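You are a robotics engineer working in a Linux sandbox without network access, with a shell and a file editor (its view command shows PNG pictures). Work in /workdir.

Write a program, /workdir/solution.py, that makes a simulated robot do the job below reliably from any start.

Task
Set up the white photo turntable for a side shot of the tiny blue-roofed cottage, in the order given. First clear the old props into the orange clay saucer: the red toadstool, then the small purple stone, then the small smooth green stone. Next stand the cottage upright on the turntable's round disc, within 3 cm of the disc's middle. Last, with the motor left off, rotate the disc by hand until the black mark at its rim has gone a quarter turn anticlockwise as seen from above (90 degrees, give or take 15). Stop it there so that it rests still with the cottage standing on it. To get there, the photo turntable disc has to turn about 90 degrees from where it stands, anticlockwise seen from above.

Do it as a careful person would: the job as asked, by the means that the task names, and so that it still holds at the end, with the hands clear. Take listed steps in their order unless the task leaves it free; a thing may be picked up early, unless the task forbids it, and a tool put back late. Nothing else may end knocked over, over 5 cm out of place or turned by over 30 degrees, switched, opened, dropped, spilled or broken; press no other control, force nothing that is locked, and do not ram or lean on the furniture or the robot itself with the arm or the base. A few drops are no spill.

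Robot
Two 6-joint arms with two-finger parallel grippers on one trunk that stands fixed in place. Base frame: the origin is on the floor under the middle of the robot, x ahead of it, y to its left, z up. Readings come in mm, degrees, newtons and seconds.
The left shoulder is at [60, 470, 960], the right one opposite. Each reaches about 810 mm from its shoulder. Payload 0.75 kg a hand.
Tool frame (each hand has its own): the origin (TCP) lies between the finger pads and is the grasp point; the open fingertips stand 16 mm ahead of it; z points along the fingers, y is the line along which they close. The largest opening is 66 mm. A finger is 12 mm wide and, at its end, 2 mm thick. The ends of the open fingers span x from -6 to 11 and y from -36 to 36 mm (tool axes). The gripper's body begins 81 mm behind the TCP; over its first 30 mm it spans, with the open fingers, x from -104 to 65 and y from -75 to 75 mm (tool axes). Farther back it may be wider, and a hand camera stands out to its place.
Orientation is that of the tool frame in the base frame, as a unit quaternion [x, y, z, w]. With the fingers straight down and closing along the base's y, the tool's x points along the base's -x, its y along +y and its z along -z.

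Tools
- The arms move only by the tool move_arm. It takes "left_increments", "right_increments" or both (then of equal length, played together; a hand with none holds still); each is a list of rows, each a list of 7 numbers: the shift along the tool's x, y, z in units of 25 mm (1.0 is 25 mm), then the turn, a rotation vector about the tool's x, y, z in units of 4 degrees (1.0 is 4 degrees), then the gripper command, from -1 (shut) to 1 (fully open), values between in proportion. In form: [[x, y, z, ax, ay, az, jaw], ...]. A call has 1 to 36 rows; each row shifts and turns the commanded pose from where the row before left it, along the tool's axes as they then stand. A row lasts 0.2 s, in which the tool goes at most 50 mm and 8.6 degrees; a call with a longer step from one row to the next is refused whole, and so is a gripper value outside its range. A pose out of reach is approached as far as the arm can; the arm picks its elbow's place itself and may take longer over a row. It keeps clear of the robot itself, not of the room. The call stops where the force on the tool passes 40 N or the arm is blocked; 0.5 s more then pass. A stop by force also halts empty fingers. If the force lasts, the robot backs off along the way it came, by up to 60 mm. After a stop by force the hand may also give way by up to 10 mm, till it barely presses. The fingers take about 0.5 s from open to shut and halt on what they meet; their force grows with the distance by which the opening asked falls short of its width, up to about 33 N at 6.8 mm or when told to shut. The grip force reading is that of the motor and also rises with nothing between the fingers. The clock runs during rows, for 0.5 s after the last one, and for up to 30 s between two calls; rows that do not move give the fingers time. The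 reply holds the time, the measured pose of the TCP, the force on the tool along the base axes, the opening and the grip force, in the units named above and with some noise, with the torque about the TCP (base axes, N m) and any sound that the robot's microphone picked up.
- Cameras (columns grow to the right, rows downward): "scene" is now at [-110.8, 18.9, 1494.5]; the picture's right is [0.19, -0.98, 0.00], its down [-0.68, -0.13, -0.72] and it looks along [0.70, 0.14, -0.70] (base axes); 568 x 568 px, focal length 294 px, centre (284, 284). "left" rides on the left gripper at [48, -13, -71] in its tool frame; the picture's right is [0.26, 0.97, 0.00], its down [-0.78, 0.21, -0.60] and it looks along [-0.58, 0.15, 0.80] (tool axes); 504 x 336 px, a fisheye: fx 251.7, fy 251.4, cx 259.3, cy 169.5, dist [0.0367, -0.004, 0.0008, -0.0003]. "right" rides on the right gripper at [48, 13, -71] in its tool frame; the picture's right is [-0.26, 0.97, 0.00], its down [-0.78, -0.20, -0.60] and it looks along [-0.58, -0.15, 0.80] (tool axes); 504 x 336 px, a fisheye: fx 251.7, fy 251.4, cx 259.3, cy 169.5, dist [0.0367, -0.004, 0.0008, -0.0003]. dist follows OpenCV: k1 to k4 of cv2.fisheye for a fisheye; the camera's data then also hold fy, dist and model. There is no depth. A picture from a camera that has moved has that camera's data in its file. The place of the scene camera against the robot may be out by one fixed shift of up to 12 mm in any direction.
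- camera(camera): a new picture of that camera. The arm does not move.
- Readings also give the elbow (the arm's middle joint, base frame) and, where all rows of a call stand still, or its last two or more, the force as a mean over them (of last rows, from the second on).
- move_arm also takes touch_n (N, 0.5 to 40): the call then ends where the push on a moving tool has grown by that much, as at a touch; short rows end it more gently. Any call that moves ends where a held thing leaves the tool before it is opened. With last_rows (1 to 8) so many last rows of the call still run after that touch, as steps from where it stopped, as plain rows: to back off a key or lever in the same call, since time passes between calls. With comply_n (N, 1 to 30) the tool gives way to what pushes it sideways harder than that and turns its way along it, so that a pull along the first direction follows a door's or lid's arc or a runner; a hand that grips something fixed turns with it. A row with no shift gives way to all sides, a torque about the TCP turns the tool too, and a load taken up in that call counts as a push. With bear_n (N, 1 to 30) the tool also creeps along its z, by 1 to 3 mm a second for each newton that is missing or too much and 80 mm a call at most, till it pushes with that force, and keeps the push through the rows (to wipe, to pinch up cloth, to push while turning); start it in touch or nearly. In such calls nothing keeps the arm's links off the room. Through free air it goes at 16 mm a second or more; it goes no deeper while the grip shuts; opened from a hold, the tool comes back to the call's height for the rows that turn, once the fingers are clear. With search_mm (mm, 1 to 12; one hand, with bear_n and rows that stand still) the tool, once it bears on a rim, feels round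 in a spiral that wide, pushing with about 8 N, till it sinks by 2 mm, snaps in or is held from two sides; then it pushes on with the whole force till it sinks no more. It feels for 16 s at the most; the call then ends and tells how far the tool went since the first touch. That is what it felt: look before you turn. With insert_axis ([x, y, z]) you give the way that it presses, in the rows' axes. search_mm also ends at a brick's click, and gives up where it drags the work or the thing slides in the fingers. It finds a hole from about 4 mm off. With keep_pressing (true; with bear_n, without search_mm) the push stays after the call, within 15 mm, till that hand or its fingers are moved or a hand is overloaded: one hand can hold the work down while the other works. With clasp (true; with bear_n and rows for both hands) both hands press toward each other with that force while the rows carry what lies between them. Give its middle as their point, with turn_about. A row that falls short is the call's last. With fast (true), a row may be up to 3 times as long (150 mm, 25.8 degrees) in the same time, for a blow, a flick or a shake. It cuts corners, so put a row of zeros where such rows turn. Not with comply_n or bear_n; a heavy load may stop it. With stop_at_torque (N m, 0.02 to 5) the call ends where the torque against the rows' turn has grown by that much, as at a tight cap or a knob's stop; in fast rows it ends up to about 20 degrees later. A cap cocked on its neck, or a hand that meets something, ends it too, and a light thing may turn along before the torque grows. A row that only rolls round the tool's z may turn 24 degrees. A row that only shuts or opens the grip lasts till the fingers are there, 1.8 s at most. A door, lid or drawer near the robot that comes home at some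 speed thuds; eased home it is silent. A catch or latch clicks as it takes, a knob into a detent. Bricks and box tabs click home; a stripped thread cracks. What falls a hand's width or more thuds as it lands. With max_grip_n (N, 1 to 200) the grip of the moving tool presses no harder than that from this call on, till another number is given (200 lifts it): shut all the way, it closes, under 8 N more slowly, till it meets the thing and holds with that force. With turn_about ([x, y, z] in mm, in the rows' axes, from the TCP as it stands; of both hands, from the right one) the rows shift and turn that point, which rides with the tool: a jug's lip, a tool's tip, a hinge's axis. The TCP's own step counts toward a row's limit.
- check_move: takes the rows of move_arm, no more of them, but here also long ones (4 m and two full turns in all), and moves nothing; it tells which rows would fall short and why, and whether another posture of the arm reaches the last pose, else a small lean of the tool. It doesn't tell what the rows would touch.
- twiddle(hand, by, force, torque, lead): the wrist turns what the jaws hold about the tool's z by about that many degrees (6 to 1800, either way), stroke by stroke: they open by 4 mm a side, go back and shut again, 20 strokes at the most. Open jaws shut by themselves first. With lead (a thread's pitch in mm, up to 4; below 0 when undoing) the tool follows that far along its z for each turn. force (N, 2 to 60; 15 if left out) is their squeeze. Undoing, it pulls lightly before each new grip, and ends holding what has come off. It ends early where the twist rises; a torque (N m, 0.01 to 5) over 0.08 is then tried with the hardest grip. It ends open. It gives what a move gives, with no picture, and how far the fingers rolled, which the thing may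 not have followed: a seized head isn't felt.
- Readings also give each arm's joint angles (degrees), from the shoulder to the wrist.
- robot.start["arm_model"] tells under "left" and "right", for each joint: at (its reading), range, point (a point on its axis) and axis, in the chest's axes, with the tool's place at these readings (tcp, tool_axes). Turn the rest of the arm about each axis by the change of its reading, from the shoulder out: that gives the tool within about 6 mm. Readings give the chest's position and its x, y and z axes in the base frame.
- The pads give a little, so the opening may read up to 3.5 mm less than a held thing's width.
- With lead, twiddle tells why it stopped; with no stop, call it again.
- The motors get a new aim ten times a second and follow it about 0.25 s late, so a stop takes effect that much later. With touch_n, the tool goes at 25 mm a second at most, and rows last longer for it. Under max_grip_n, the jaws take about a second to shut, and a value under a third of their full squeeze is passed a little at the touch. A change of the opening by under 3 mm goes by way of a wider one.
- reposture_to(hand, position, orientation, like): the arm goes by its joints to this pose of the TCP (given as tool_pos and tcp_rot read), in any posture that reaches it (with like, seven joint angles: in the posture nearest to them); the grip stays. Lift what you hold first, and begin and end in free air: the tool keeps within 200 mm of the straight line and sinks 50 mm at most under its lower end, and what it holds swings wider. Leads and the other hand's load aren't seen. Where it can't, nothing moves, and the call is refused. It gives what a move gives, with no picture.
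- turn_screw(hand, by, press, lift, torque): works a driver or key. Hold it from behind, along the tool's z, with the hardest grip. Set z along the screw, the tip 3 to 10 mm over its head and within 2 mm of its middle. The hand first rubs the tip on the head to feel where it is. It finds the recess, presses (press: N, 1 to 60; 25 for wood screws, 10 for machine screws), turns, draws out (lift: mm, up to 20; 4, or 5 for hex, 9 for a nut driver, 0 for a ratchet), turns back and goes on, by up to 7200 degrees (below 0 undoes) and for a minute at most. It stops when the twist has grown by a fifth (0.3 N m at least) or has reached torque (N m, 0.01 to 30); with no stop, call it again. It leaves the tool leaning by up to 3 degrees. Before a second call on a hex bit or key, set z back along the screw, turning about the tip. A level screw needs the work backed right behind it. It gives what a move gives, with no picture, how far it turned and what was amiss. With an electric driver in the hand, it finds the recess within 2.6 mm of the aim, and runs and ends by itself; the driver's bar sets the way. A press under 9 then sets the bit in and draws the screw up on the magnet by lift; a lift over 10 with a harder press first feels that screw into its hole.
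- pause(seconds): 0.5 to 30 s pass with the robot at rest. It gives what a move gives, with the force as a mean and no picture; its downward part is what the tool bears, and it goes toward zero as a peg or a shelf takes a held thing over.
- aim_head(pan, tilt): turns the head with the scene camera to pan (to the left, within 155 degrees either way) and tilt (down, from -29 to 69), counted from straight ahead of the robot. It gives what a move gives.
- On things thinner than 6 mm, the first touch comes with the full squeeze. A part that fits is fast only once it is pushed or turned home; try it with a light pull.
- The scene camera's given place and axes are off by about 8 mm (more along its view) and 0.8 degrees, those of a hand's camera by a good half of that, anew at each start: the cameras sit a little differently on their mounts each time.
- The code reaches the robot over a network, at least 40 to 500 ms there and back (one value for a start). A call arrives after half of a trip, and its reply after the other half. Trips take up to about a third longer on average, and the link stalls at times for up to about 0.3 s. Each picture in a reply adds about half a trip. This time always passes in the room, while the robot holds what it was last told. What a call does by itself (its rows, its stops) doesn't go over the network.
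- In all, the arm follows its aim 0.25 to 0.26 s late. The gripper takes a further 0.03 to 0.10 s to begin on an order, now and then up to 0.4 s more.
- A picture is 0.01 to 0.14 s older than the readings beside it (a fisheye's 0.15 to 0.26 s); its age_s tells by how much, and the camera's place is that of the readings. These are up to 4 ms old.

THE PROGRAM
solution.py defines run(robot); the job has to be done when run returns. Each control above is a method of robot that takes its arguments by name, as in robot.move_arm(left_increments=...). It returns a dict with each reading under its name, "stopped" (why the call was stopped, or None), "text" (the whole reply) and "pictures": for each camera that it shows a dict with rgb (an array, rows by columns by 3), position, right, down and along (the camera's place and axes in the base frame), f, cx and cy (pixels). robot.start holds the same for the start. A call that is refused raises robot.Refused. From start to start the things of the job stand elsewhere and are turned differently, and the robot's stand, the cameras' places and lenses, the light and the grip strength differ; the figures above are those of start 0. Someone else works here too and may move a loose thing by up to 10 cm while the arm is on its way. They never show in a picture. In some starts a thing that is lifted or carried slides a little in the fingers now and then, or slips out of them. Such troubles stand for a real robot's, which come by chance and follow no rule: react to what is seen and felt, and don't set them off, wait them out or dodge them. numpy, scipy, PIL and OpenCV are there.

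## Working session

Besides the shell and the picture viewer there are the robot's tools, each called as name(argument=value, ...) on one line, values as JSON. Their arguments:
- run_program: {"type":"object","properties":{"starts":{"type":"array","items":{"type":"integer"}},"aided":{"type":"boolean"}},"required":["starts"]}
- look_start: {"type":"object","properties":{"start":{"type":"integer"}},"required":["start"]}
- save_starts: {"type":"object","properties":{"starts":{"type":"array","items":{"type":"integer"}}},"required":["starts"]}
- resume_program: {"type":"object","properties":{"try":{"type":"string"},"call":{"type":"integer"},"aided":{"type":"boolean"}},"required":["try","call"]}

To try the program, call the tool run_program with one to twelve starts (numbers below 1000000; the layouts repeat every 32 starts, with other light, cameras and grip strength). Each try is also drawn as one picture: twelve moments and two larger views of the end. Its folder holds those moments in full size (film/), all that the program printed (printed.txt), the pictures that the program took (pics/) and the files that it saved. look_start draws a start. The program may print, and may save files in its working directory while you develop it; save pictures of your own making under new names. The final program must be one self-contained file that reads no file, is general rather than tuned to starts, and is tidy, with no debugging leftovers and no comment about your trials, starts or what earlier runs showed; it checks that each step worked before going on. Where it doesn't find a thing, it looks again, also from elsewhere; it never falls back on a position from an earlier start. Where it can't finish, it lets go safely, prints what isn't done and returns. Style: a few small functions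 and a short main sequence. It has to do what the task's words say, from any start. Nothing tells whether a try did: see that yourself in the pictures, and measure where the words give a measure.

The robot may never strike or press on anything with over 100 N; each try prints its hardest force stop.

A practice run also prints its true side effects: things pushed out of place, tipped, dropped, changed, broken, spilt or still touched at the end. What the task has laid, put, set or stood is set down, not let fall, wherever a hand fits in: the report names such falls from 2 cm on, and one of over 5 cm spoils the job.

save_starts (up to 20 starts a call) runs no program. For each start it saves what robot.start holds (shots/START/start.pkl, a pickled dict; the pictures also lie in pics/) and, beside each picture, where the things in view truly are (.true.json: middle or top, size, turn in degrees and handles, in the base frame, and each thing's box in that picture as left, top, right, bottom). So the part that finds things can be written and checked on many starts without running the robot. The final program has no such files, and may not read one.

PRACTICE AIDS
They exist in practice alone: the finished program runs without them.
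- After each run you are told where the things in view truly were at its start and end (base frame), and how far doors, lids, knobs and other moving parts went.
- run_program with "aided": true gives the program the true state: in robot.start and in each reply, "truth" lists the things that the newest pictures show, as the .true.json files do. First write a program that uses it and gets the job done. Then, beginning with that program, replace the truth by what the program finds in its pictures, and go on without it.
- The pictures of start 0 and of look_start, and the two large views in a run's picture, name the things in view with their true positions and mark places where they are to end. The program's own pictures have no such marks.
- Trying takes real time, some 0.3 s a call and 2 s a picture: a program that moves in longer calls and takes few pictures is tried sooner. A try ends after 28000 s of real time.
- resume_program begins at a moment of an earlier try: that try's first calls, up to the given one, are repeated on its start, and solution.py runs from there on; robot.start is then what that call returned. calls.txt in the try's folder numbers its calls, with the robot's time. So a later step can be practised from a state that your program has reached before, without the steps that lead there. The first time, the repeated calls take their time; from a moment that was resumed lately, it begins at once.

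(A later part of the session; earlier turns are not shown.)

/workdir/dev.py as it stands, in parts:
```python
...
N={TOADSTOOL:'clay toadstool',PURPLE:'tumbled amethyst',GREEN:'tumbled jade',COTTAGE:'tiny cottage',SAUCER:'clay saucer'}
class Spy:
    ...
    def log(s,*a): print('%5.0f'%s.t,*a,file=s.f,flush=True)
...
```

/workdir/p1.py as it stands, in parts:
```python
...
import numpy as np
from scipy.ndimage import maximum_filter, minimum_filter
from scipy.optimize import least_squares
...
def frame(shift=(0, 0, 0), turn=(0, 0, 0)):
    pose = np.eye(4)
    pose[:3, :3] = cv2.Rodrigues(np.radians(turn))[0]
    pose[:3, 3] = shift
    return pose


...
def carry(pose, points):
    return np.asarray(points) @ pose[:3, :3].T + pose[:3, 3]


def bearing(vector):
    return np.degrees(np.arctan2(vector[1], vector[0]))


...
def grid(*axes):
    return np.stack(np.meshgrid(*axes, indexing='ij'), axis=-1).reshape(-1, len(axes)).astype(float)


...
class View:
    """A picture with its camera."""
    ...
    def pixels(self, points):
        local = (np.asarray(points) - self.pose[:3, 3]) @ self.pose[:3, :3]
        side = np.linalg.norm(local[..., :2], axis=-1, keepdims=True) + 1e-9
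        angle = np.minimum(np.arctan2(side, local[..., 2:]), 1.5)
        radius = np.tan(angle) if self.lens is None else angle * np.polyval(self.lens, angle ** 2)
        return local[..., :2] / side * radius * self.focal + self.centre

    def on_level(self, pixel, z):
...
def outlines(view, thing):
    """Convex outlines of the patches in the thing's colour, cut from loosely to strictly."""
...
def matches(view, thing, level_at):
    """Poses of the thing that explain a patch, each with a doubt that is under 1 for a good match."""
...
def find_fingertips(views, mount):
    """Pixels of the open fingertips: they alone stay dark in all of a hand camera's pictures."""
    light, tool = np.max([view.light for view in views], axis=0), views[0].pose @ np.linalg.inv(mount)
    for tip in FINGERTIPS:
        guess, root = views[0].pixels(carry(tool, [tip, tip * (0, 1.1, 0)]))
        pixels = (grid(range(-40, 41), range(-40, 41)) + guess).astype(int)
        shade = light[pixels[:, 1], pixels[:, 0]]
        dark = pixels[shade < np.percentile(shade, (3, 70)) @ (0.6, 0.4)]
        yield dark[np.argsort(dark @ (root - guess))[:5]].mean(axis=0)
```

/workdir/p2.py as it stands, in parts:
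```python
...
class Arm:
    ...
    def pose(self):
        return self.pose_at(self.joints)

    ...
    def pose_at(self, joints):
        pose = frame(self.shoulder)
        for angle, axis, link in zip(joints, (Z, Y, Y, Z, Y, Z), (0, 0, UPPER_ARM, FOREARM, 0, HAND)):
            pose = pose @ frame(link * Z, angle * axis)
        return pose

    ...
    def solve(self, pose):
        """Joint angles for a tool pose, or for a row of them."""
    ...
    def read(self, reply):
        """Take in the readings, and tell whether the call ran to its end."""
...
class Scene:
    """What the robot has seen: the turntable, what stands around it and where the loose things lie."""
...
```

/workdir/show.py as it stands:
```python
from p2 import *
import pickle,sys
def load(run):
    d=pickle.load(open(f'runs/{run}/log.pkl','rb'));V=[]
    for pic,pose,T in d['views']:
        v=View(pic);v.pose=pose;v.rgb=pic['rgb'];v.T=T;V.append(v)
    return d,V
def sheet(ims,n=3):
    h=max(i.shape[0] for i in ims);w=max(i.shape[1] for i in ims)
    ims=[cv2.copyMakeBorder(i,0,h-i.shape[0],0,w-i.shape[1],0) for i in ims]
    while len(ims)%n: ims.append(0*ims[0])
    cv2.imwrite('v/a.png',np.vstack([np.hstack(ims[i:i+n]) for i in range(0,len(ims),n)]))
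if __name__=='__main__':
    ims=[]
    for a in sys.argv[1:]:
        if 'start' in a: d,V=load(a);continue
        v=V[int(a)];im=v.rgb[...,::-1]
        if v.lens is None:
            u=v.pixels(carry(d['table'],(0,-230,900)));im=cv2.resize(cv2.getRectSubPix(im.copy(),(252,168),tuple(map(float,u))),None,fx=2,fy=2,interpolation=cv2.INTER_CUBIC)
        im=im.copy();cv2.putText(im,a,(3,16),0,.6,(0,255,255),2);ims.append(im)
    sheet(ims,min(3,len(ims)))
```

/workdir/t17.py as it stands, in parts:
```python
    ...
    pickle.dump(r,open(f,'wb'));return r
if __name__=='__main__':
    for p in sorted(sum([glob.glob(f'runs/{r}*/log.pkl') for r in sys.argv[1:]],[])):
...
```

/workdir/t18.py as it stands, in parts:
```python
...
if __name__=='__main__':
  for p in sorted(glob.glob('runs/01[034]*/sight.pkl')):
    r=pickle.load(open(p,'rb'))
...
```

```bash
cd /workdir && cat /tmp/a.txt; cat > t19.py <<'EOF'
# calibration variants on cached sightings
from t17 import *
np.set_printoptions(precision=1,suppress=True,linewidth=200)
H={0:9,1:18,2:14,3:9,4:9}
def mkv(o): return View(dict(o['cam'],rgb=np.zeros((4,4,3))))
def arms(r):
    class R: start=r['start']
    return Scene(R).arms
def truth_fit(r,k,sp):
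    a=arms(r)[k];m0=a.mount;obs=[]
    for o in r['views']:
        if o['arm']!=k: continue
        S=[(np.r_[c[:2],p[2,3]]+THINGS[t].middle,px,0.4 if t==0 else 1) for t,p,px,c in o['S'] if abs(c[2]-H[t]-p[2,3])<2 and np.linalg.norm(c[:2]-p[:2,3])<25]
        if S: obs.append((mkv(o),o['reading'],*map(np.array,zip(*S))))
    def f(x):
        e=(x*sp).reshape(-1,3);mt=m0@frame(*e[2:]);ms=[]
        for v,rd,P,px,w in obs:
            v.pose=a.pose_at(rd+e[:2].ravel())@mt;ms+=list((v.pixels(P)-px)*w[:,None])
        ms+=list(v.pixels(carry(v.pose@np.linalg.inv(mt),FINGERTIPS))-r['tips'][k])
        return np.append(ms,x)
    s=least_squares(f,np.full(12,.1),loss='soft_l1',f_scale=1.5)
    return s.x*sp,s.cost
def cal(r,sp,hw=2.5,loss=('soft_l1','cauchy'),fs=2):
    A=arms(r);mounts=[a.mount for a in A]
    V=[o for o in r['views'] if 3<=o['i']<=14];vs=[mkv(o) for o in V]
    T={}
    for o in V:
        for t,p,px,c in o['S']: T.setdefault(t,[]).append(p[:3,3])
    M=np.array([np.median(T[t],0)+THINGS[t].middle for t in range(5)])
    spread=np.r_[[10]*3,[.7]*3,sp,sp,[100]*15]
    def f(x):
        e=(x*spread).reshape(-1,3);ms=[];P=M+e[10:]*(1,1,0)
        mt=[mounts[k]@frame(*e[4+4*k:6+4*k]) for k in (0,1)]
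        for o,v in zip(V,vs):
            k=o['arm']
            v.pose=o['given']@frame(*e[:2]) if k is None else A[k].pose_at(o['reading']+e[2+4*k:4+4*k].ravel())@mt[k]
            if o['i'] in (3,9): ms+=list(v.pixels(carry(v.pose@np.linalg.inv(mt[k]),FINGERTIPS))-r['tips'][k])
            if o['S']: ms+=list((v.pixels(P[[s[0] for s in o['S']]])-[s[2] for s in o['S']])*(hw if k is None else 1))
        return np.append(ms,x)
    x=np.full(len(spread),.1)
    for l in loss: x=least_squares(f,x,loss=l,f_scale=fs,ftol=1e-4).x
    e=x*spread
    return e[6:18],e[18:30]
def errs(r,k,e,et):
    # at hover views: dz of the tcp, and lateral miss of the grip if aimed by that view
    a=arms(r)[k];out=[]
    for o in r['views']:
        if o['arm']==k and o['i']>15:
            tp,cp=a.pose_at(o['reading']+et[:6]),a.pose_at(o['reading']+e[:6])
            lev=DISC if tp[2,3]>1030 else BENCH
            if tp[2,3]-lev>110: continue
            P=tp[:3,3]+HOVER*tp[:3,2];P[2]=lev+12
            v=mkv(o);v.pose=tp@a.mount@frame(et[6:9],et[9:]);px=v.pixels(P)
            v.pose=cp@a.mount@frame(e[6:9],e[9:]);Q=v.on_level(px,P[2])
            g=cp.copy();g[:3,3]=Q
            out.append(a.pose_at(a.solve(g)-e[:6]+et[:6])[:3,3]-P)
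    return np.array(out).reshape(-1,3)
if __name__=='__main__':
    TR=np.r_[1.3,.3,.3,3,1.5,2.5,4,4,6,.4,.4,.4]
    VAR={'old':dict(sp=np.repeat([2.5,2.5,4,.4],3)),'t.3':dict(sp=TR),'t.15':dict(sp=np.r_[1.3,.15,.15,3,1.5,2.5,4,4,6,.4,.4,.4])}
    tot={n:[] for n in VAR}
    for p in sorted(glob.glob('runs/01[34]*/sight.pkl')):
        r=pickle.load(open(p,'rb'));C={n:cal(r,**v) for n,v in VAR.items()}
        for k in 0,1:
            et,c=truth_fit(r,k,TR);_,c2=truth_fit(r,k,VAR['old']['sp']);s=''
            for n in VAR:
                E=errs(r,k,C[n][k],et)
                if len(E): tot[n].append(E);s+=' | %s xy %.1f z %4.1f'%(n,np.linalg.norm(E[:,:2],axis=1).max(),E[abs(E[:,2]).argmax(),2])
            print(p[14:17],k,et[:6],'cost %.0f/%.0f'%(c,c2),s)
    for n in VAR: E=np.vstack(tot[n]);print(n,E.mean(0),E.std(0),abs(E).max(0))
EOF
time python t19.py
```

```text
100 0 [ 0.6  0.3 -0.6 -0.8  1.6  1.5] cost 65/62  | old xy 1.1 z  0.9 | t.3 xy 1.3 z  1.1 | t.15 xy 1.5 z  1.3
100 1 [ 0.8  0.3 -0.  -1.9 -0.5 -0.7] cost 96/95  | old xy 7.8 z -6.1 | t.3 xy 6.8 z -4.3 | t.15 xy 6.3 z -3.7
108 0 [-0.1  0.1  0.2 -0.3 -0.6  2.4] cost 41/41  | old xy 3.0 z -2.4 | t.3 xy 2.9 z -2.3 | t.15 xy 2.9 z -2.4
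108 1 [-0.6  0.1  0.   1.7  0.  -0.1] cost 18/19  | old xy 0.9 z -0.5 | t.3 xy 1.1 z -0.7 | t.15 xy 1.1 z -0.8
109 0 [-1.1  0.1  0.   2.7 -1.  -2.3] cost 22/22 
109 1 [-0.5  0.7 -0.9 -0.4  2.3 -0.4] cost 60/54  | old xy 1.0 z -1.8 | t.3 xy 0.9 z -2.0 | t.15 xy 1.0 z -2.0
114 0 [ 1.1 -0.6  0.4 -3.4 -0.4 -0.7] cost 63/60  | old xy 1.9 z -1.0 | t.3 xy 1.8 z -0.8 | t.15 xy 1.5 z  0.8
114 1 [-0.4  0.2  0.2 -0.5  1.1  0.5] cost 30/30  | old xy 1.2 z  1.1 | t.3 xy 1.0 z  0.6 | t.15 xy 1.1 z -0.5
119 0 [-0.1  0.2 -0.1  0.4  0.   0.9] cost 36/36  | old xy 1.5 z -1.3 | t.3 xy 1.4 z -1.2 | t.15 xy 1.4 z -1.2
119 1 [ 0.6  0.   0.3 -1.4 -0.9 -4.4] cost 22/21  | old xy 6.3 z -2.6 | t.3 xy 6.6 z -2.8 | t.15 xy 6.3 z -2.7
129 0 [-1.1  0.5 -0.2  2.8 -0.2 -2.3] cost 35/33  | old xy 1.1 z -1.4 | t.3 xy 1.9 z -2.1 | t.15 xy 3.3 z -3.3
129 1 [ 1.9  0.3  0.6 -5.8 -0.8 -2.1] cost 113/111  | old xy 13.7 z -10.9 | t.3 xy 13.1 z -9.1 | t.15 xy 1.6 z -2.0
130 0 [-0.   0.6 -0.6  1.7  1.7 -0.8] cost 83/80  | old xy 1.7 z -1.6 | t.3 xy 1.7 z -0.8 | t.15 xy 1.4 z -0.9
130 1 [ 2.   0.2  0.  -4.7 -0.9 -0.9] cost 83/83  | old xy 1.4 z -1.6 | t.3 xy 1.9 z -2.3 | t.15 xy 1.9 z -2.4
131 0 [ 0.5 -0.8  1.  -2.1 -1.5 -1.2] cost 22/15  | old xy 1.0 z -0.7 | t.3 xy 1.1 z -0.9 | t.15 xy 1.0 z -0.8
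131 1 [ 0.6 -0.2  0.7 -0.3 -2.4  0.2] cost 23/21  | old xy 1.8 z  0.3 | t.3 xy 2.3 z -0.3 | t.15 xy 3.1 z -0.9
134 0 [-0.9  0.4 -0.4  3.   1.  -0.5] cost 63/61  | old xy 1.8 z -1.7 | t.3 xy 1.8 z -1.5 | t.15 xy 1.6 z -1.4
134 1 [ 1.2  0.1 -0.  -3.2 -0.5 -4.9] cost 16/16  | old xy 0.6 z -0.8 | t.3 xy 0.6 z -0.9 | t.15 xy 0.5 z -0.8
140 0 [-0.1  0.1  0.1 -0.6 -0.6  2.6] cost 38/38  | old xy 1.2 z -1.3 | t.3 xy 2.9 z -1.3 | t.15 xy 3.2 z -1.5
140 1 [-0.5  0.   0.   1.6  0.3  0.1] cost 18/19  | old xy 0.4 z  0.5 | t.3 xy 0.3 z  0.3 | t.15 xy 0.3 z  0.1
141 0 [-1.2  0.1  0.1  2.9 -0.7 -2.5] cost 26/26 
141 1 [-0.5  1.  -1.3 -0.2  2.6 -0.2] cost 75/67  | old xy 2.1 z -1.1 | t.3 xy 1.8 z -1.5 | t.15 xy 1.8 z -1.5
155 0 [ 2.5 -0.1 -0.4 -6.4  1.5 -1.4] cost 81/79  | old xy 3.1 z  1.0 | t.3 xy 2.8 z  1.3 | t.15 xy 2.3 z  1.9
155 1 [ 0.4  0.1  0.3 -1.  -0.9  4.5] cost 19/19  | old xy 1.0 z -1.0 | t.3 xy 1.0 z -1.2 | t.15 xy 1.2 z -1.4
159 0 [-0.4  0.4 -0.4  1.8  1.2 -0.2] cost 34/31  | old xy 1.3 z -0.4 | t.3 xy 1.3 z  0.2 | t.15 xy 1.2 z -0.2
159 1 [-1.7  0.4 -0.2  3.6  1.  -3.5] cost 55/54  | old xy 4.3 z -3.6 | t.3 xy 4.1 z -3.4 | t.15 xy 3.6 z -3.0
old [ 0.6  0.1 -1.1] [1.9 1.9 1.9] [ 8.2 12.8 10.9]
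t.3 [ 0.7  0.1 -1.3] [1.8 1.8 1.6] [ 8.1 12.1  9.1]
t.15 [ 0.5 -0.1 -1.1] [1.4 1.1 1.1] [6.3 4.8 3.7]
real	1m25.986s
user	2m1.743s
sys	0m0.831s
```

```bash
cd /workdir && cat > t20.py <<'EOF'
from t19 import *
TR=np.r_[1.3,.3,.3,3,1.5,2.5,4,4,6,.4,.4,.4]
for run,k in zip(sys.argv[1::2],sys.argv[2::2]):
    k=int(k);r=pickle.load(open(f'runs/{run}/sight.pkl','rb'));et,_=truth_fit(r,k,TR);a=arms(r)[k];print(run,et,'table',r['table'][:2,3])
    for o in r['views']:
        if o['arm']==k:
            v=mkv(o);mt=a.mount@frame(et[6:9],et[9:]);v.pose=a.pose_at(o['reading']+et[:6])@mt
            print(o['i'],o['reading'].round().astype(int),' '.join('%s%s@%s'%(THINGS[t].name[:3],px-v.pixels(np.r_[c[:2],p[2,3]]+THINGS[t].middle),px.round().astype(int)) for t,p,px,c in o['S']))
    print('tips',r['tips'][k]-v.pixels(carry(v.pose@np.linalg.inv(mt),FINGERTIPS)))
EOF
python t20.py 014_start129 1 013_start100 1 | sed 's/  */ /g'; python show.py 014_start129 9 10 11 12 13 25
```

```text
014_start129 [ 1.9 0.3 0.6 -5.8 -0.8 -2.1 2.6 2.2 2. 0.1 0.1 0.6] table [490. 271.]
9 [48 -3 73 0 87 0] sau[-0.4 -1.5]@[351 83] cot[-0.3 0.2]@[274 118] gre[-0.2 -0.8]@[314 112]
10 [ 53 31 32 -14 110 -69] sau[-0.2 -0.8]@[278 187] cot[-0.5 0.6]@[200 129] red[-0.3 -0.5]@[159 285] pur[0.3 0.2]@[199 289] gre[ 0.3 -0.3]@[225 169]
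11 [ 64 30 35 -10 104 70] sau[-0.9 -2.1]@[311 7] cot[ 1. -1.6]@[300 104] red[0.7 0. ]@[482 93] pur[0.6 0.1]@[473 52] gre[-0.5 -1.1]@[325 63]
12 [60 18 63 0 51 0] red[-0. 1.]@[255 97] pur[-0.2 1.5]@[281 69]
13 [ 33 20 49 19 100 24] sau[-1.8 -0.1]@[342 35] cot[-1.2 0. ]@[302 122] pur[-0. 0.7]@[454 101] gre[-1.4 -0.1]@[334 90]
25 [ 44 52 42 22 62 -35] sau[-3.7 -1.3]@[422 24] cot[0.5 0.5]@[97 72] pur[1.1 1.3]@[444 50] gre[-1.3 -2.4]@[251 79]
27 [ 44 53 40 19 67 -32] sau[-4.4 -1.8]@[421 52] cot[0.2 0.5]@[117 100] pur[0.9 1.4]@[443 76] gre[-3.1 -2.7]@[250 91]
29 [60 42 55 -1 64 20] sau[-4.1 -1.9]@[253 90] pur[-1.8 -0.1]@[292 94]
31 [ 50 34 66 22 54 -58] sau[-0.1 -0.7]@[277 64] cot[2. 2.]@[46 21] red[1.2 0.1]@[255 87] pur[0.7 2. ]@[292 89] gre[-5.6 4.4]@[251 43]
tips [[ -0.2 0.8]
 [ 30.4 -24.4]]
013_start100 [ 0.8 0.3 -0. -1.9 -0.5 -0.7 0.1 -0. 2.1 0.3 0. 0.5] table [538. 326.]
9 [48 9 61 0 88 0] sau[-0.5 -0.8]@[275 105] cot[0.3 0.8]@[307 132] red[-0.6 -1.6]@[353 202] gre[-0.5 0.4]@[245 64]
10 [ 53 31 34 -15 104 -67] sau[ 0.2 -0.5]@[218 127] cot[-0.3 1.2]@[202 174] pur[ 0.4 -1.5]@[190 275] gre[-1.1 0.5]@[257 80]
11 [ 64 31 33 -12 105 69] sau[-0.1 -0.4]@[325 96] cot[1. 0.6]@[377 89] red[-0. -0.6]@[489 114] pur[ 0.8 -0.5]@[500 70] gre[0.4 0.2]@[262 97]
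12 [59 16 68 0 44 0] cot[1.1 1.6]@[173 9] red[ 0.8 -1.2]@[244 98] pur[ 0.2 -0.8]@[280 77]
13 [ 33 31 33 21 105 27] sau[-1.4 -0.4]@[295 115] pur[-1.1 0.2]@[445 114] gre[-0.4 0.8]@[240 93]
25 [ 58 43 59 -34 70 82] sau[-2.2 -0.4]@[402 81] cot[0.4 1.3]@[506 81] red[-0.8 -1.2]@[409 110] pur[-0.2 1.5]@[428 75] gre[-1. -1.3]@[246 81]
26 [ 58 47 53 -34 77 88] sau[-2.5 0.2]@[425 59] red[-1. -0.2]@[435 91] pur[-0.2 2.2]@[451 51] gre[-0.9 -0.4]@[259 73]
28 [ 50 49 46 -11 58 26] cot[ 5.1 -2.3]@[381 136] red[ 38. -29.5]@[308 105] pur[0.7 2.2]@[305 102]
29 [ 50 46 51 -11 53 27] sau[-0.9 -1.2]@[255 80] red[ 2. -0.6]@[251 115] pur[0.6 1. ]@[281 98] gre[-2.3 0.4]@[243 65]
tips [[ -0.9 0.8]
 [ 24. -20.8]]
```

View /workdir/v/a.png

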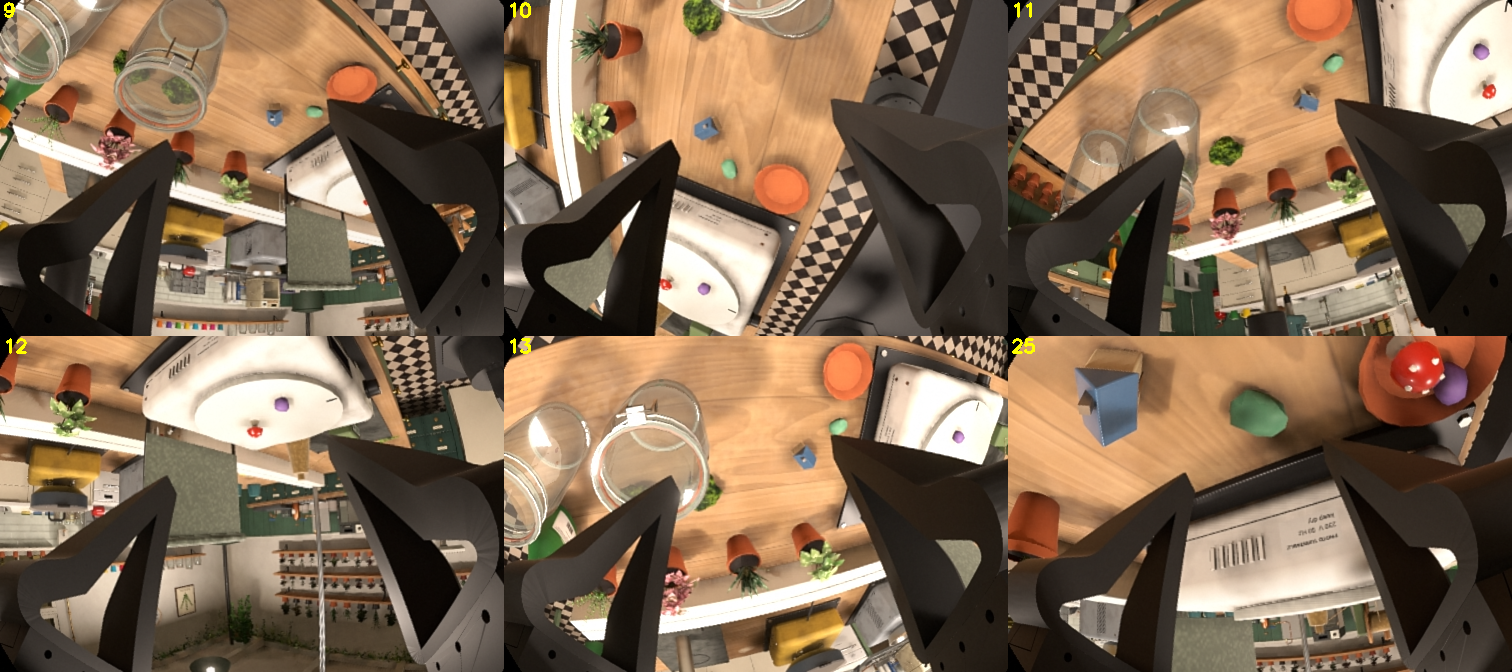

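```bash
cd /workdir && cat > t21.py <<'EOF'
from t19 import *
ims=[]
for p in sorted(glob.glob('runs/01[34]*/log.pkl')):
    run=p.split('/')[1];d,V=load(run);A=arms(d)
    for k,idx in enumerate((range(3,9),range(9,14))):
        tour=[View(d['views'][i][0]) for i in idx]
        tips=list(find_fingertips(tour,A[k].mount))
        im=cv2.cvtColor(np.max([v.light for v in tour],0).astype(np.uint8),8)
        g=tour[0].pixels(carry(tour[0].pose@np.linalg.inv(A[k].mount),FINGERTIPS))
        for t in tips: cv2.circle(im,tuple(map(int,t)),3,(0,0,255),1)
        for t in g: cv2.circle(im,tuple(map(int,t)),2,(255,0,0),1)
        im=im[50:190,120:400].copy();cv2.putText(im,run[9:]+'LR'[k],(3,16),0,.5,(0,128,0),2);ims.append(im)
sheet(ims,5)
EOF
python t21.py
```

```text
(no output)
```

View /workdir/v/a.png

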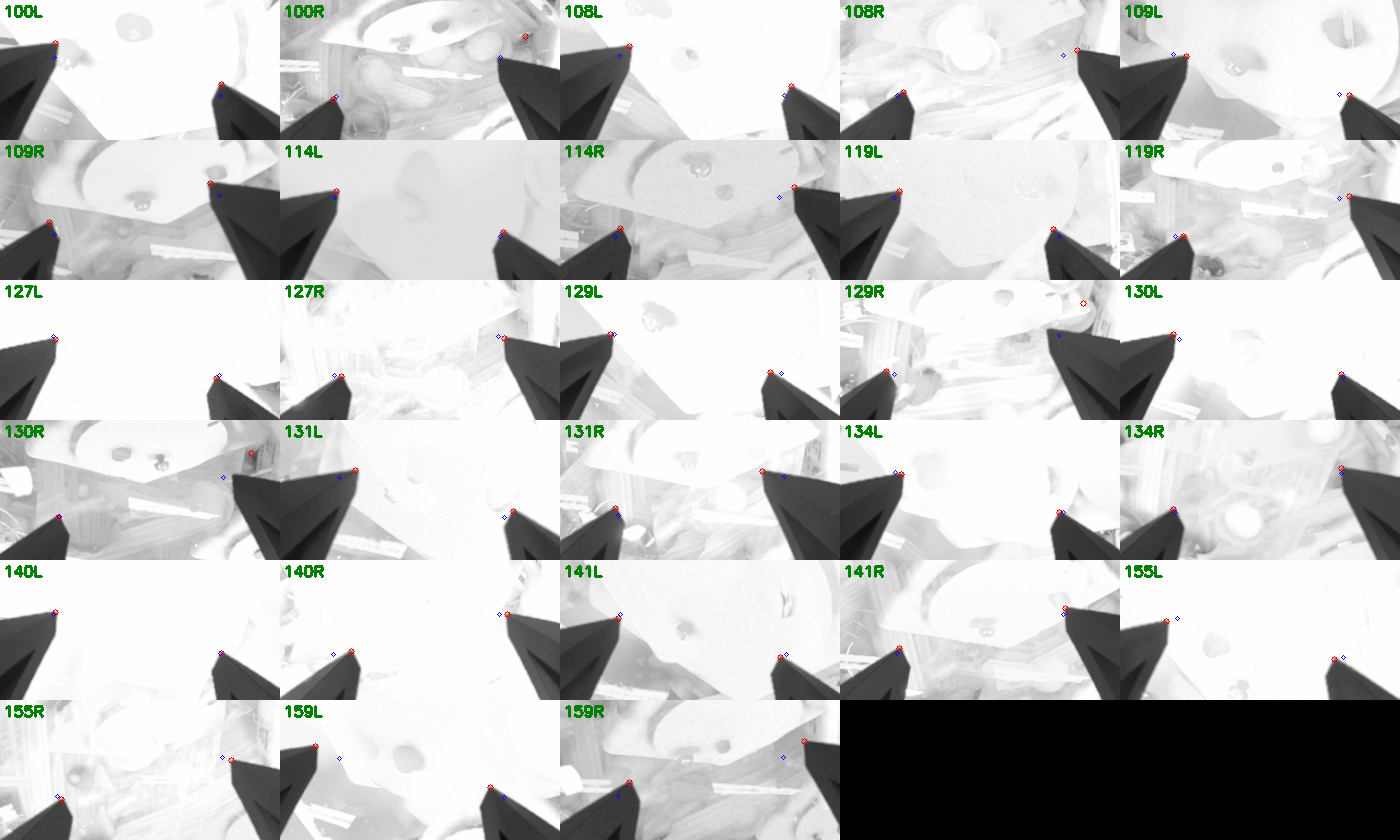

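```bash
cd /workdir && python - <<'EOF'
s=open('p1.py').read()
s=s.replace("""        pixels = (grid(range(-40, 41), range(-40, 41)) + guess).astype(int)
        shade = light[pixels[:, 1], pixels[:, 0]]
        dark = pixels[shade < np.percentile(shade, (3, 70)) @ (0.6, 0.4)]
        yield dark[np.argsort(dark @ (root - guess))[:5]].mean(axis=0)
""","""        left, top = guess.astype(int) - 50
        shade = light[top:top + 101, left:left + 101].T
        patches = label(shade < np.percentile(shade, (2, 70)) @ (0.65, 0.35))[0]
        finger = np.argwhere(patches == np.bincount(patches[patches > 0]).argmax()) + (left, top)
        yield finger[np.argsort(finger @ (root - guess))[:5]].mean(axis=0)
""").replace("from scipy.ndimage import maximum_filter","from scipy.ndimage import label, maximum_filter")
open('p1.py','w').write(s)
EOF
cat > t22.py <<'EOF'
from t19 import *
for p in sorted(glob.glob('runs/01[34]*/sight.pkl')):
    run=p.split('/')[1];d,V=load(run);A=arms(d);r=pickle.load(open(p,'rb'))
    for k,idx in enumerate((range(3,9),range(9,14))):
        tips=list(find_fingertips([View(d['views'][i][0]) for i in idx],A[k].mount))
        print(run[9:],k,(np.array(tips)-r['tips'][k]).ravel(),end=' ');r['tips'][k]=tips
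    pickle.dump(r,open(p,'wb'));print()
EOF
python t22.py; python t19.py
```

```text
100 0 [-0.6  0.6  0.   0.4] 100 1 [  0.    0.  -26.6  22.2] 
108 0 [0.  1.  0.  0.6] 108 1 [0.6 0.2 0.  0. ] 
109 0 [-0.6 -0.4  0.4  0.2] 109 1 [-0.2  0.6 -0.2  0.4] 
114 0 [0.  0.4 0.2 0.4] 114 1 [-0.4  0.   0.6  0. ] 
119 0 [0.  0.6 0.4 0.4] 119 1 [ 0.   0.   1.  -0.4] 
127 0 [-1.  -0.4  0.2  0.2] 127 1 [0.2 0.6 0.  0. ] 
129 0 [0.4 0.6 0.2 0.2] 129 1 [ -0.4   0.2 -35.6  26.4] 
130 0 [ 0.   0.4 -0.6  0.4] 130 1 [ -0.2   0.  -18.2  21.2] 
131 0 [-0.2  0.6 -0.2  0.4] 131 1 [ 0.   0.   1.  -0.4] 
134 0 [ 0.   0.  -0.2  0.4] 134 1 [0. 0. 0. 0.] 
140 0 [0. 0. 0. 0.] 140 1 [-0.4  0.2  0.   0. ] 
141 0 [-0.8  0.   0.   0. ] 141 1 [0. 0. 0. 0.] 
155 0 [-0.4  0.   0.   0. ] 155 1 [0.6 0.4 0.4 0. ] 
159 0 [0.  0.  0.2 0.2] 159 1 [0. 0. 0. 0.] 
100 0 [ 0.6  0.3 -0.6 -0.8  1.6  1.4] cost 64/61  | old xy 1.0 z -1.3 | t.3 xy 0.8 z -0.8 | t.15 xy 1.1 z  0.8
100 1 [ 0.7  0.3 -0.1 -1.8 -0.4 -0.5] cost 28/27  | old xy 1.1 z -1.5 | t.3 xy 1.1 z -1.5 | t.15 xy 1.1 z -1.6
108 0 [-0.1  0.1  0.2 -0.3 -0.6  2.4] cost 40/40  | old xy 2.9 z -2.4 | t.3 xy 2.8 z -2.2 | t.15 xy 2.8 z -2.3
108 1 [-0.6  0.1  0.   1.7  0.  -0.1] cost 18/18  | old xy 0.7 z -0.5 | t.3 xy 1.0 z -0.7 | t.15 xy 1.0 z -0.8
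109 0 [-1.1  0.1  0.   2.7 -1.  -2.2] cost 22/21 
109 1 [-0.5  0.7 -0.9 -0.4  2.3 -0.5] cost 60/54  | old xy 1.2 z -1.7 | t.3 xy 0.9 z -1.9 | t.15 xy 0.9 z -1.9
114 0 [ 1.1 -0.6  0.4 -3.4 -0.3 -0.7] cost 62/60  | old xy 1.9 z -1.0 | t.3 xy 1.8 z -0.7 | t.15 xy 1.5 z  0.8
114 1 [-0.4  0.2  0.2 -0.5  1.1  0.6] cost 31/31  | old xy 1.2 z  1.1 | t.3 xy 1.0 z  0.5 | t.15 xy 1.0 z -0.5
119 0 [-0.1  0.2 -0.1  0.4  0.   0.9] cost 36/36  | old xy 1.5 z -1.2 | t.3 xy 1.4 z -1.2 | t.15 xy 1.4 z -1.1
119 1 [ 0.6  0.   0.3 -1.4 -0.9 -4.4] cost 23/22  | old xy 6.9 z -2.7 | t.3 xy 7.0 z -2.9 | t.15 xy 6.7 z -2.7
127 0 [-0.3  0.4 -0.6  1.5  1.1 -0.2] cost 63/59  | old xy 2.3 z -0.8 | t.3 xy 2.3 z  0.8 | t.15 xy 2.2 z  0.7
127 1 [-1.6  0.3 -0.2  3.3  1.2 -3.1] cost 36/34  | old xy 3.8 z -2.2 | t.3 xy 3.8 z -2.3 | t.15 xy 3.8 z -2.3
129 0 [-1.   0.5 -0.2  2.8 -0.2 -2.3] cost 35/34  | old xy 2.3 z -2.3 | t.3 xy 3.0 z -3.0 | t.15 xy 3.3 z -3.3
129 1 [ 1.8  0.5  0.2 -5.7 -0.6 -1.9] cost 31/30  | old xy 1.4 z -0.3 | t.3 xy 1.2 z -1.0 | t.15 xy 1.1 z -1.5
130 0 [-0.   0.6 -0.6  1.8  1.7 -0.8] cost 83/79  | old xy 2.1 z -1.2 | t.3 xy 1.9 z  0.8 | t.15 xy 1.6 z -0.8
130 1 [ 1.9  0.2  0.  -4.6 -0.9 -1. ] cost 28/28  | old xy 2.3 z -2.0 | t.3 xy 2.4 z -2.3 | t.15 xy 2.5 z -2.4
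131 0 [ 0.5 -0.8  1.  -2.1 -1.5 -1.2] cost 21/14  | old xy 1.0 z -0.8 | t.3 xy 1.1 z -0.8 | t.15 xy 1.0 z -0.7
131 1 [ 0.6 -0.2  0.7 -0.3 -2.4  0.2] cost 24/21  | old xy 2.7 z -0.2 | t.3 xy 2.6 z -0.5 | t.15 xy 3.4 z -1.0
134 0 [-0.9  0.4 -0.4  3.   1.  -0.4] cost 63/61  | old xy 1.8 z -1.6 | t.3 xy 1.7 z -1.5 | t.15 xy 1.6 z -1.3
134 1 [ 1.2  0.1 -0.  -3.2 -0.5 -4.9] cost 16/16  | old xy 0.6 z -0.9 | t.3 xy 0.6 z -0.9 | t.15 xy 0.5 z -0.8
140 0 [-0.1  0.1  0.1 -0.6 -0.6  2.6] cost 38/38  | old xy 1.2 z -1.3 | t.3 xy 2.9 z -1.3 | t.15 xy 3.1 z -1.5
140 1 [-0.5  0.   0.   1.6  0.3  0.1] cost 18/19  | old xy 0.4 z  0.5 | t.3 xy 0.3 z  0.3 | t.15 xy 0.3 z  0.1
141 0 [-1.2  0.1  0.1  2.9 -0.7 -2.5] cost 27/26 
141 1 [-0.5  1.  -1.3 -0.2  2.6 -0.2] cost 75/67  | old xy 2.0 z -1.2 | t.3 xy 1.8 z -1.6 | t.15 xy 1.8 z -1.5
155 0 [ 2.5 -0.1 -0.4 -6.4  1.5 -1.4] cost 81/79  | old xy 3.4 z  0.9 | t.3 xy 3.1 z  1.3 | t.15 xy 2.5 z  1.8
155 1 [ 0.4  0.1  0.3 -1.  -0.9  4.4] cost 19/18  | old xy 0.8 z -0.9 | t.3 xy 0.9 z -1.1 | t.15 xy 1.1 z -1.3
159 0 [-0.4  0.4 -0.4  1.8  1.2 -0.1] cost 33/31  | old xy 1.2 z -0.4 | t.3 xy 1.3 z  0.1 | t.15 xy 1.1 z -0.2
159 1 [-1.7  0.4 -0.2  3.6  1.  -3.5] cost 55/54  | old xy 4.3 z -3.6 | t.3 xy 4.1 z -3.4 | t.15 xy 3.6 z -3.0
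old [ 0.2 -0.  -0.9] [1.2 1.  1. ] [6.6 5.6 3.6]
t.3 [ 0.4  0.  -1. ] [1.3 1.1 1. ] [6.7 5.4 3.4]
t.15 [ 0.4  0.  -1. ] [1.3 1.  1. ] [6.4 5.1 3.3]
```

```bash
cd /workdir && cat > t23.py <<'EOF'
from t19 import *
ims=[]
for p in sorted(glob.glob('runs/01[034]*/sight.pkl')):
    run=p.split('/')[1];r=pickle.load(open(p,'rb'));V=None
    for o in r['views']:
        for t,pose,px,c in o['S']:
            e=np.linalg.norm(pose[:2,3]-c[:2])
            held=min(abs(c[2]-H[t]-l) for l in LEVELS)>12
            if e>16 and not held and not (run[:3]=='010' and o['arm']==0):
                V=V or load(run)[1];v=V[o['i']]
                im=cv2.resize(cv2.getRectSubPix(v.rgb[...,::-1].copy(),(120,120),tuple(map(float,px))),None,fx=2,fy=2,interpolation=cv2.INTER_CUBIC)
                cv2.polylines(im,[cv2.convexHull(((v.pixels(carry(pose,THINGS[t].shape))-px+60)*2).astype(np.int32))],True,(255,255,0))
                cv2.putText(im,f'{run[9:]}:{o["i"]} {THINGS[t].name[:3]} {e:.0f}',(3,16),0,.5,(0,255,255),2);ims.append(im)
print(len(ims));sheet(ims,6)
EOF
python t23.py
```

```text
37
```

View /workdir/v/a.png

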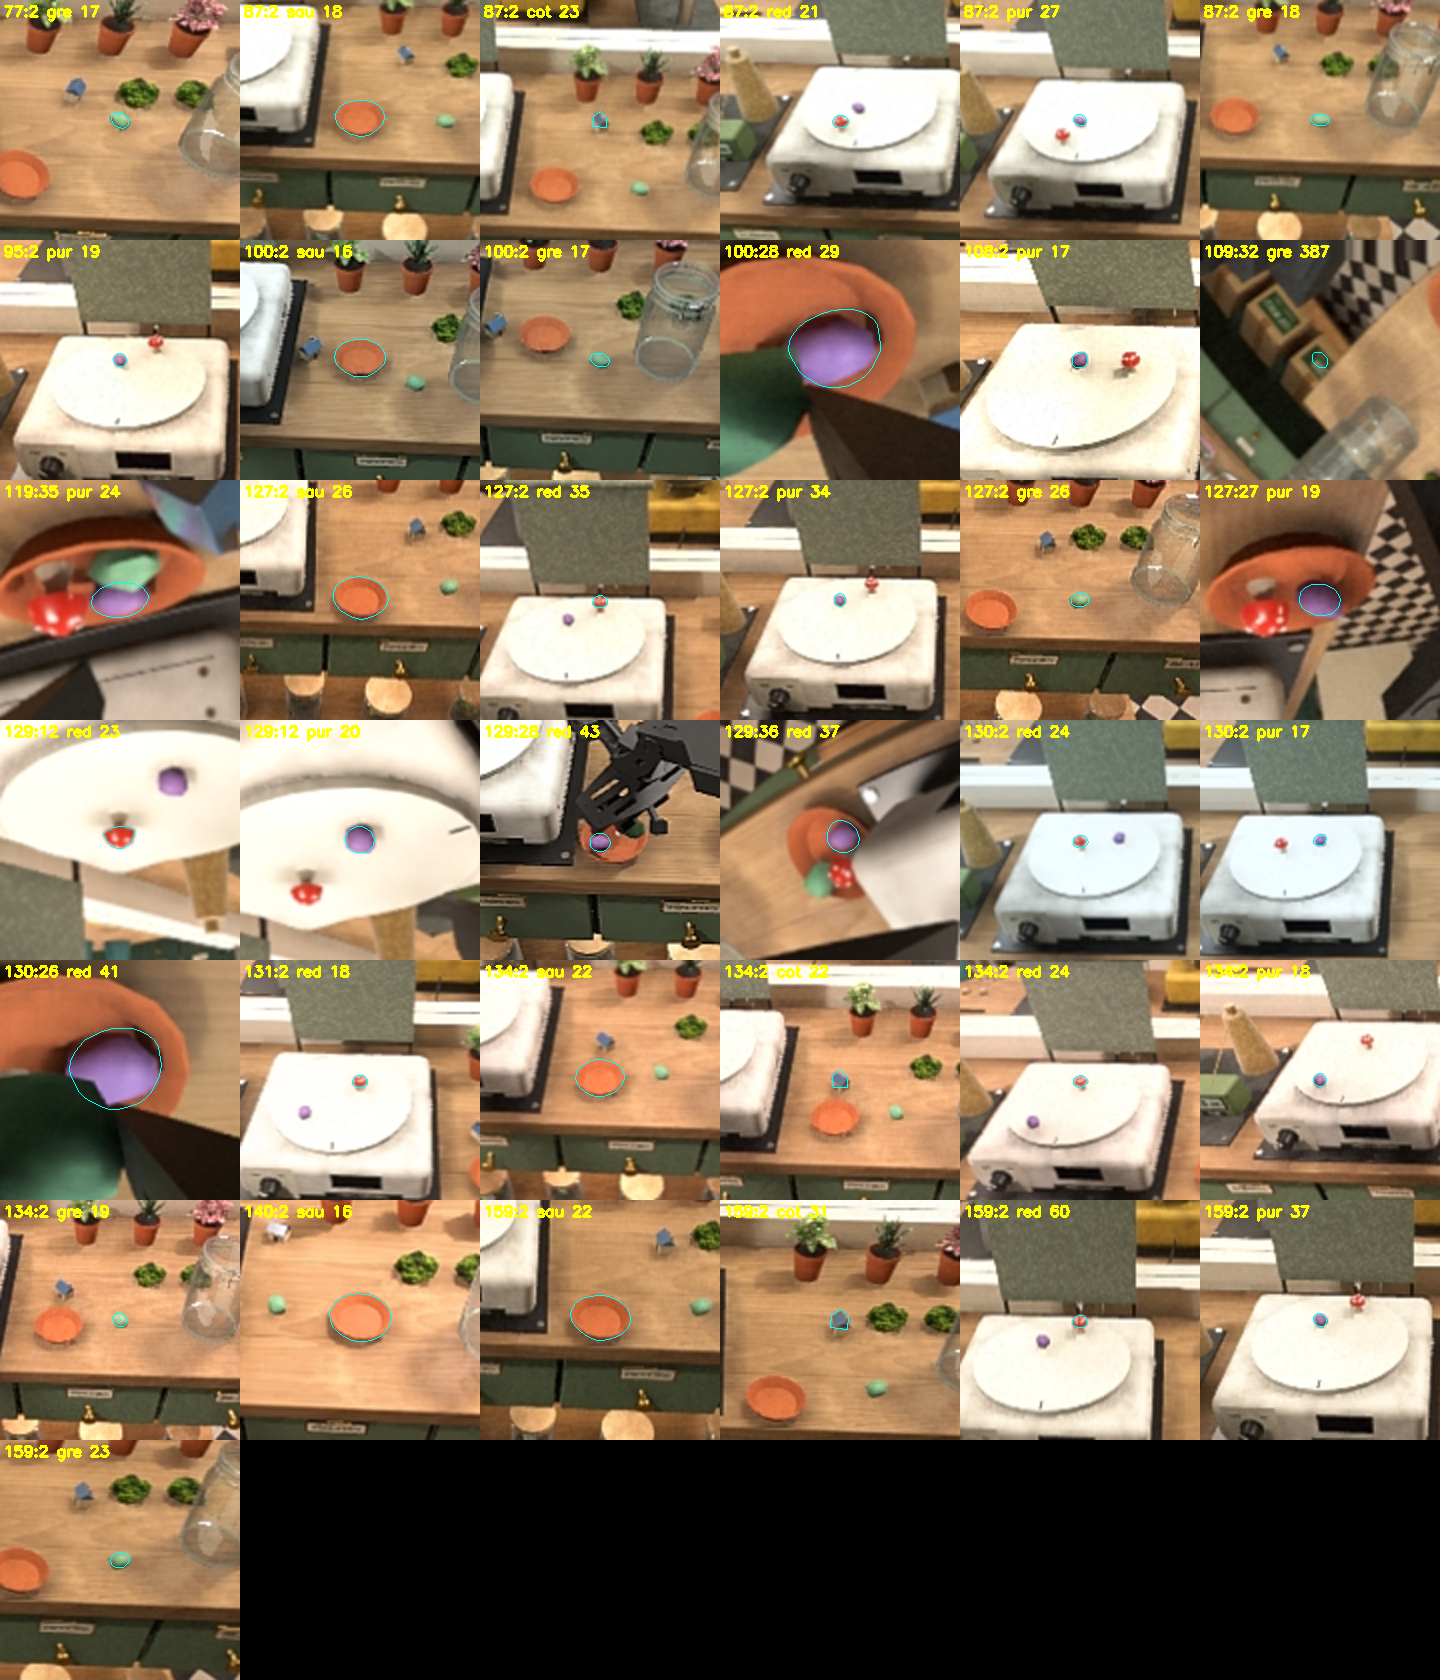

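```bash
cd /workdir && python show.py 014_start140 28 31 49 50 30 29
```

```text
(no output)
```

View /workdir/v/a.png

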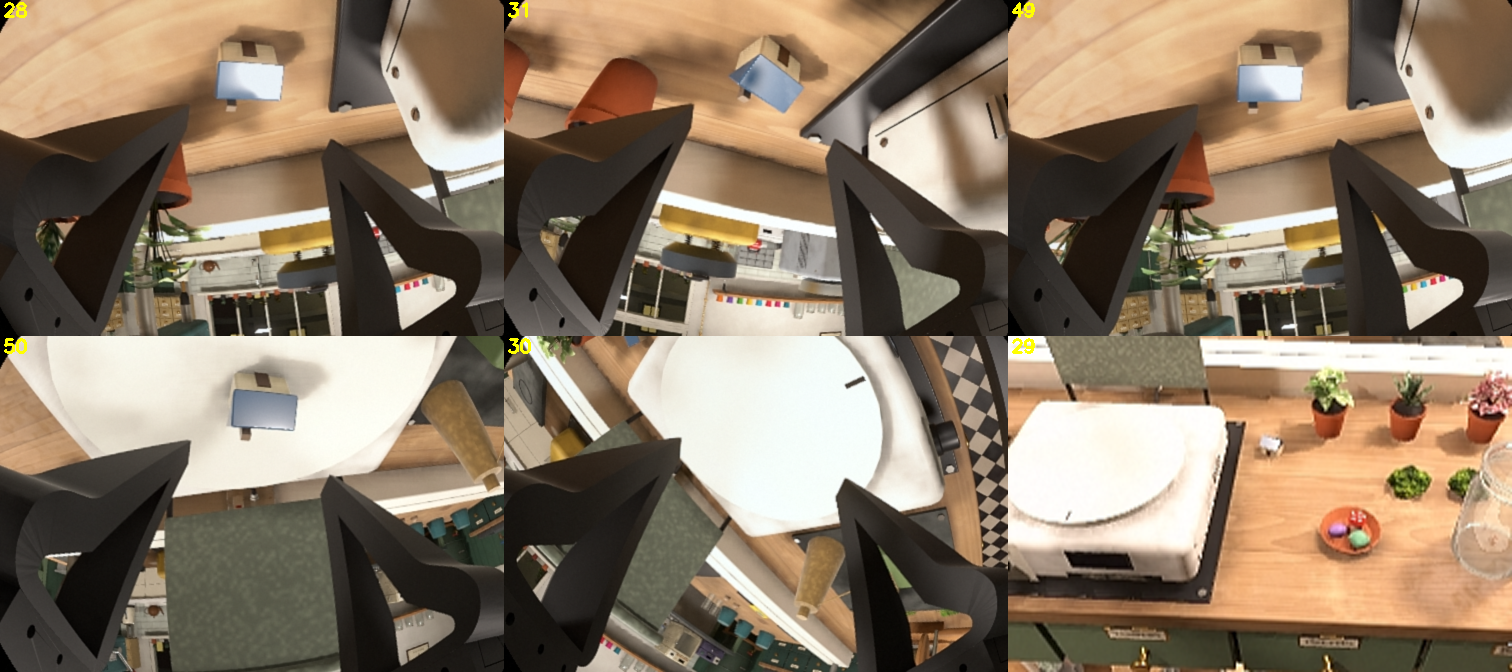

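```bash
cd /workdir && cat > t24.py <<'EOF'
from t19 import *
run=sys.argv[1];d,V=load(run)
class R: start=d['start']
sc=Scene(R);sc.table=d['table'];t=THINGS[int(sys.argv[2])];ims=[]
for i in map(int,sys.argv[3:]):
    v=V[i];c=np.array(v.T[N[t]]['centre']);s=c-v.pose[:3,3];print(i,'true',c,v.T[N[t]].get('yaw'),v.T[N[t]].get('tilt'),'sight',s[2]/np.linalg.norm(s))
    sc.places={SAUCER:frame(v.T[N[SAUCER]]['centre'])}
    im=v.rgb[...,::-1].copy()
    for e in outlines(v,t): cv2.polylines(im,[e],True,(0,0,255))
    M=sorted(matches(v,t,sc.level_at),key=lambda m:m[0])
    for db,p in M[:4]: print('   %.2f'%db,p[:3,3],round(bearing(p[:,0])))
    for db,p in M[:1]: cv2.polylines(im,[cv2.convexHull(v.pixels(carry(p,t.shape)).astype(np.int32))],True,(255,255,0))
    ims.append(cv2.resize(cv2.getRectSubPix(im,(160,120),tuple(map(float,v.pixels(c)))),None,fx=3,fy=3,interpolation=cv2.INTER_NEAREST))
sheet(ims,min(3,len(ims)))
EOF
python t24.py 014_start140 1 28 49 50
```

```text
28 true [585.  84. 898.] -114.0 0 sight -0.6801287482331572
49 true [585.  86. 898.] -113.0 0 sight -0.6646514312307364
   0.34 [589.1  82.3 880. ] 68
   0.34 [589.1  82.3 880. ] 68
   0.48 [589.   82.1 880. ] 67
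   0.48 [589.   82.1 880. ] 67
50 true [ 438.  322. 1006.] -105.0 0 sight -0.7290225484826086
```

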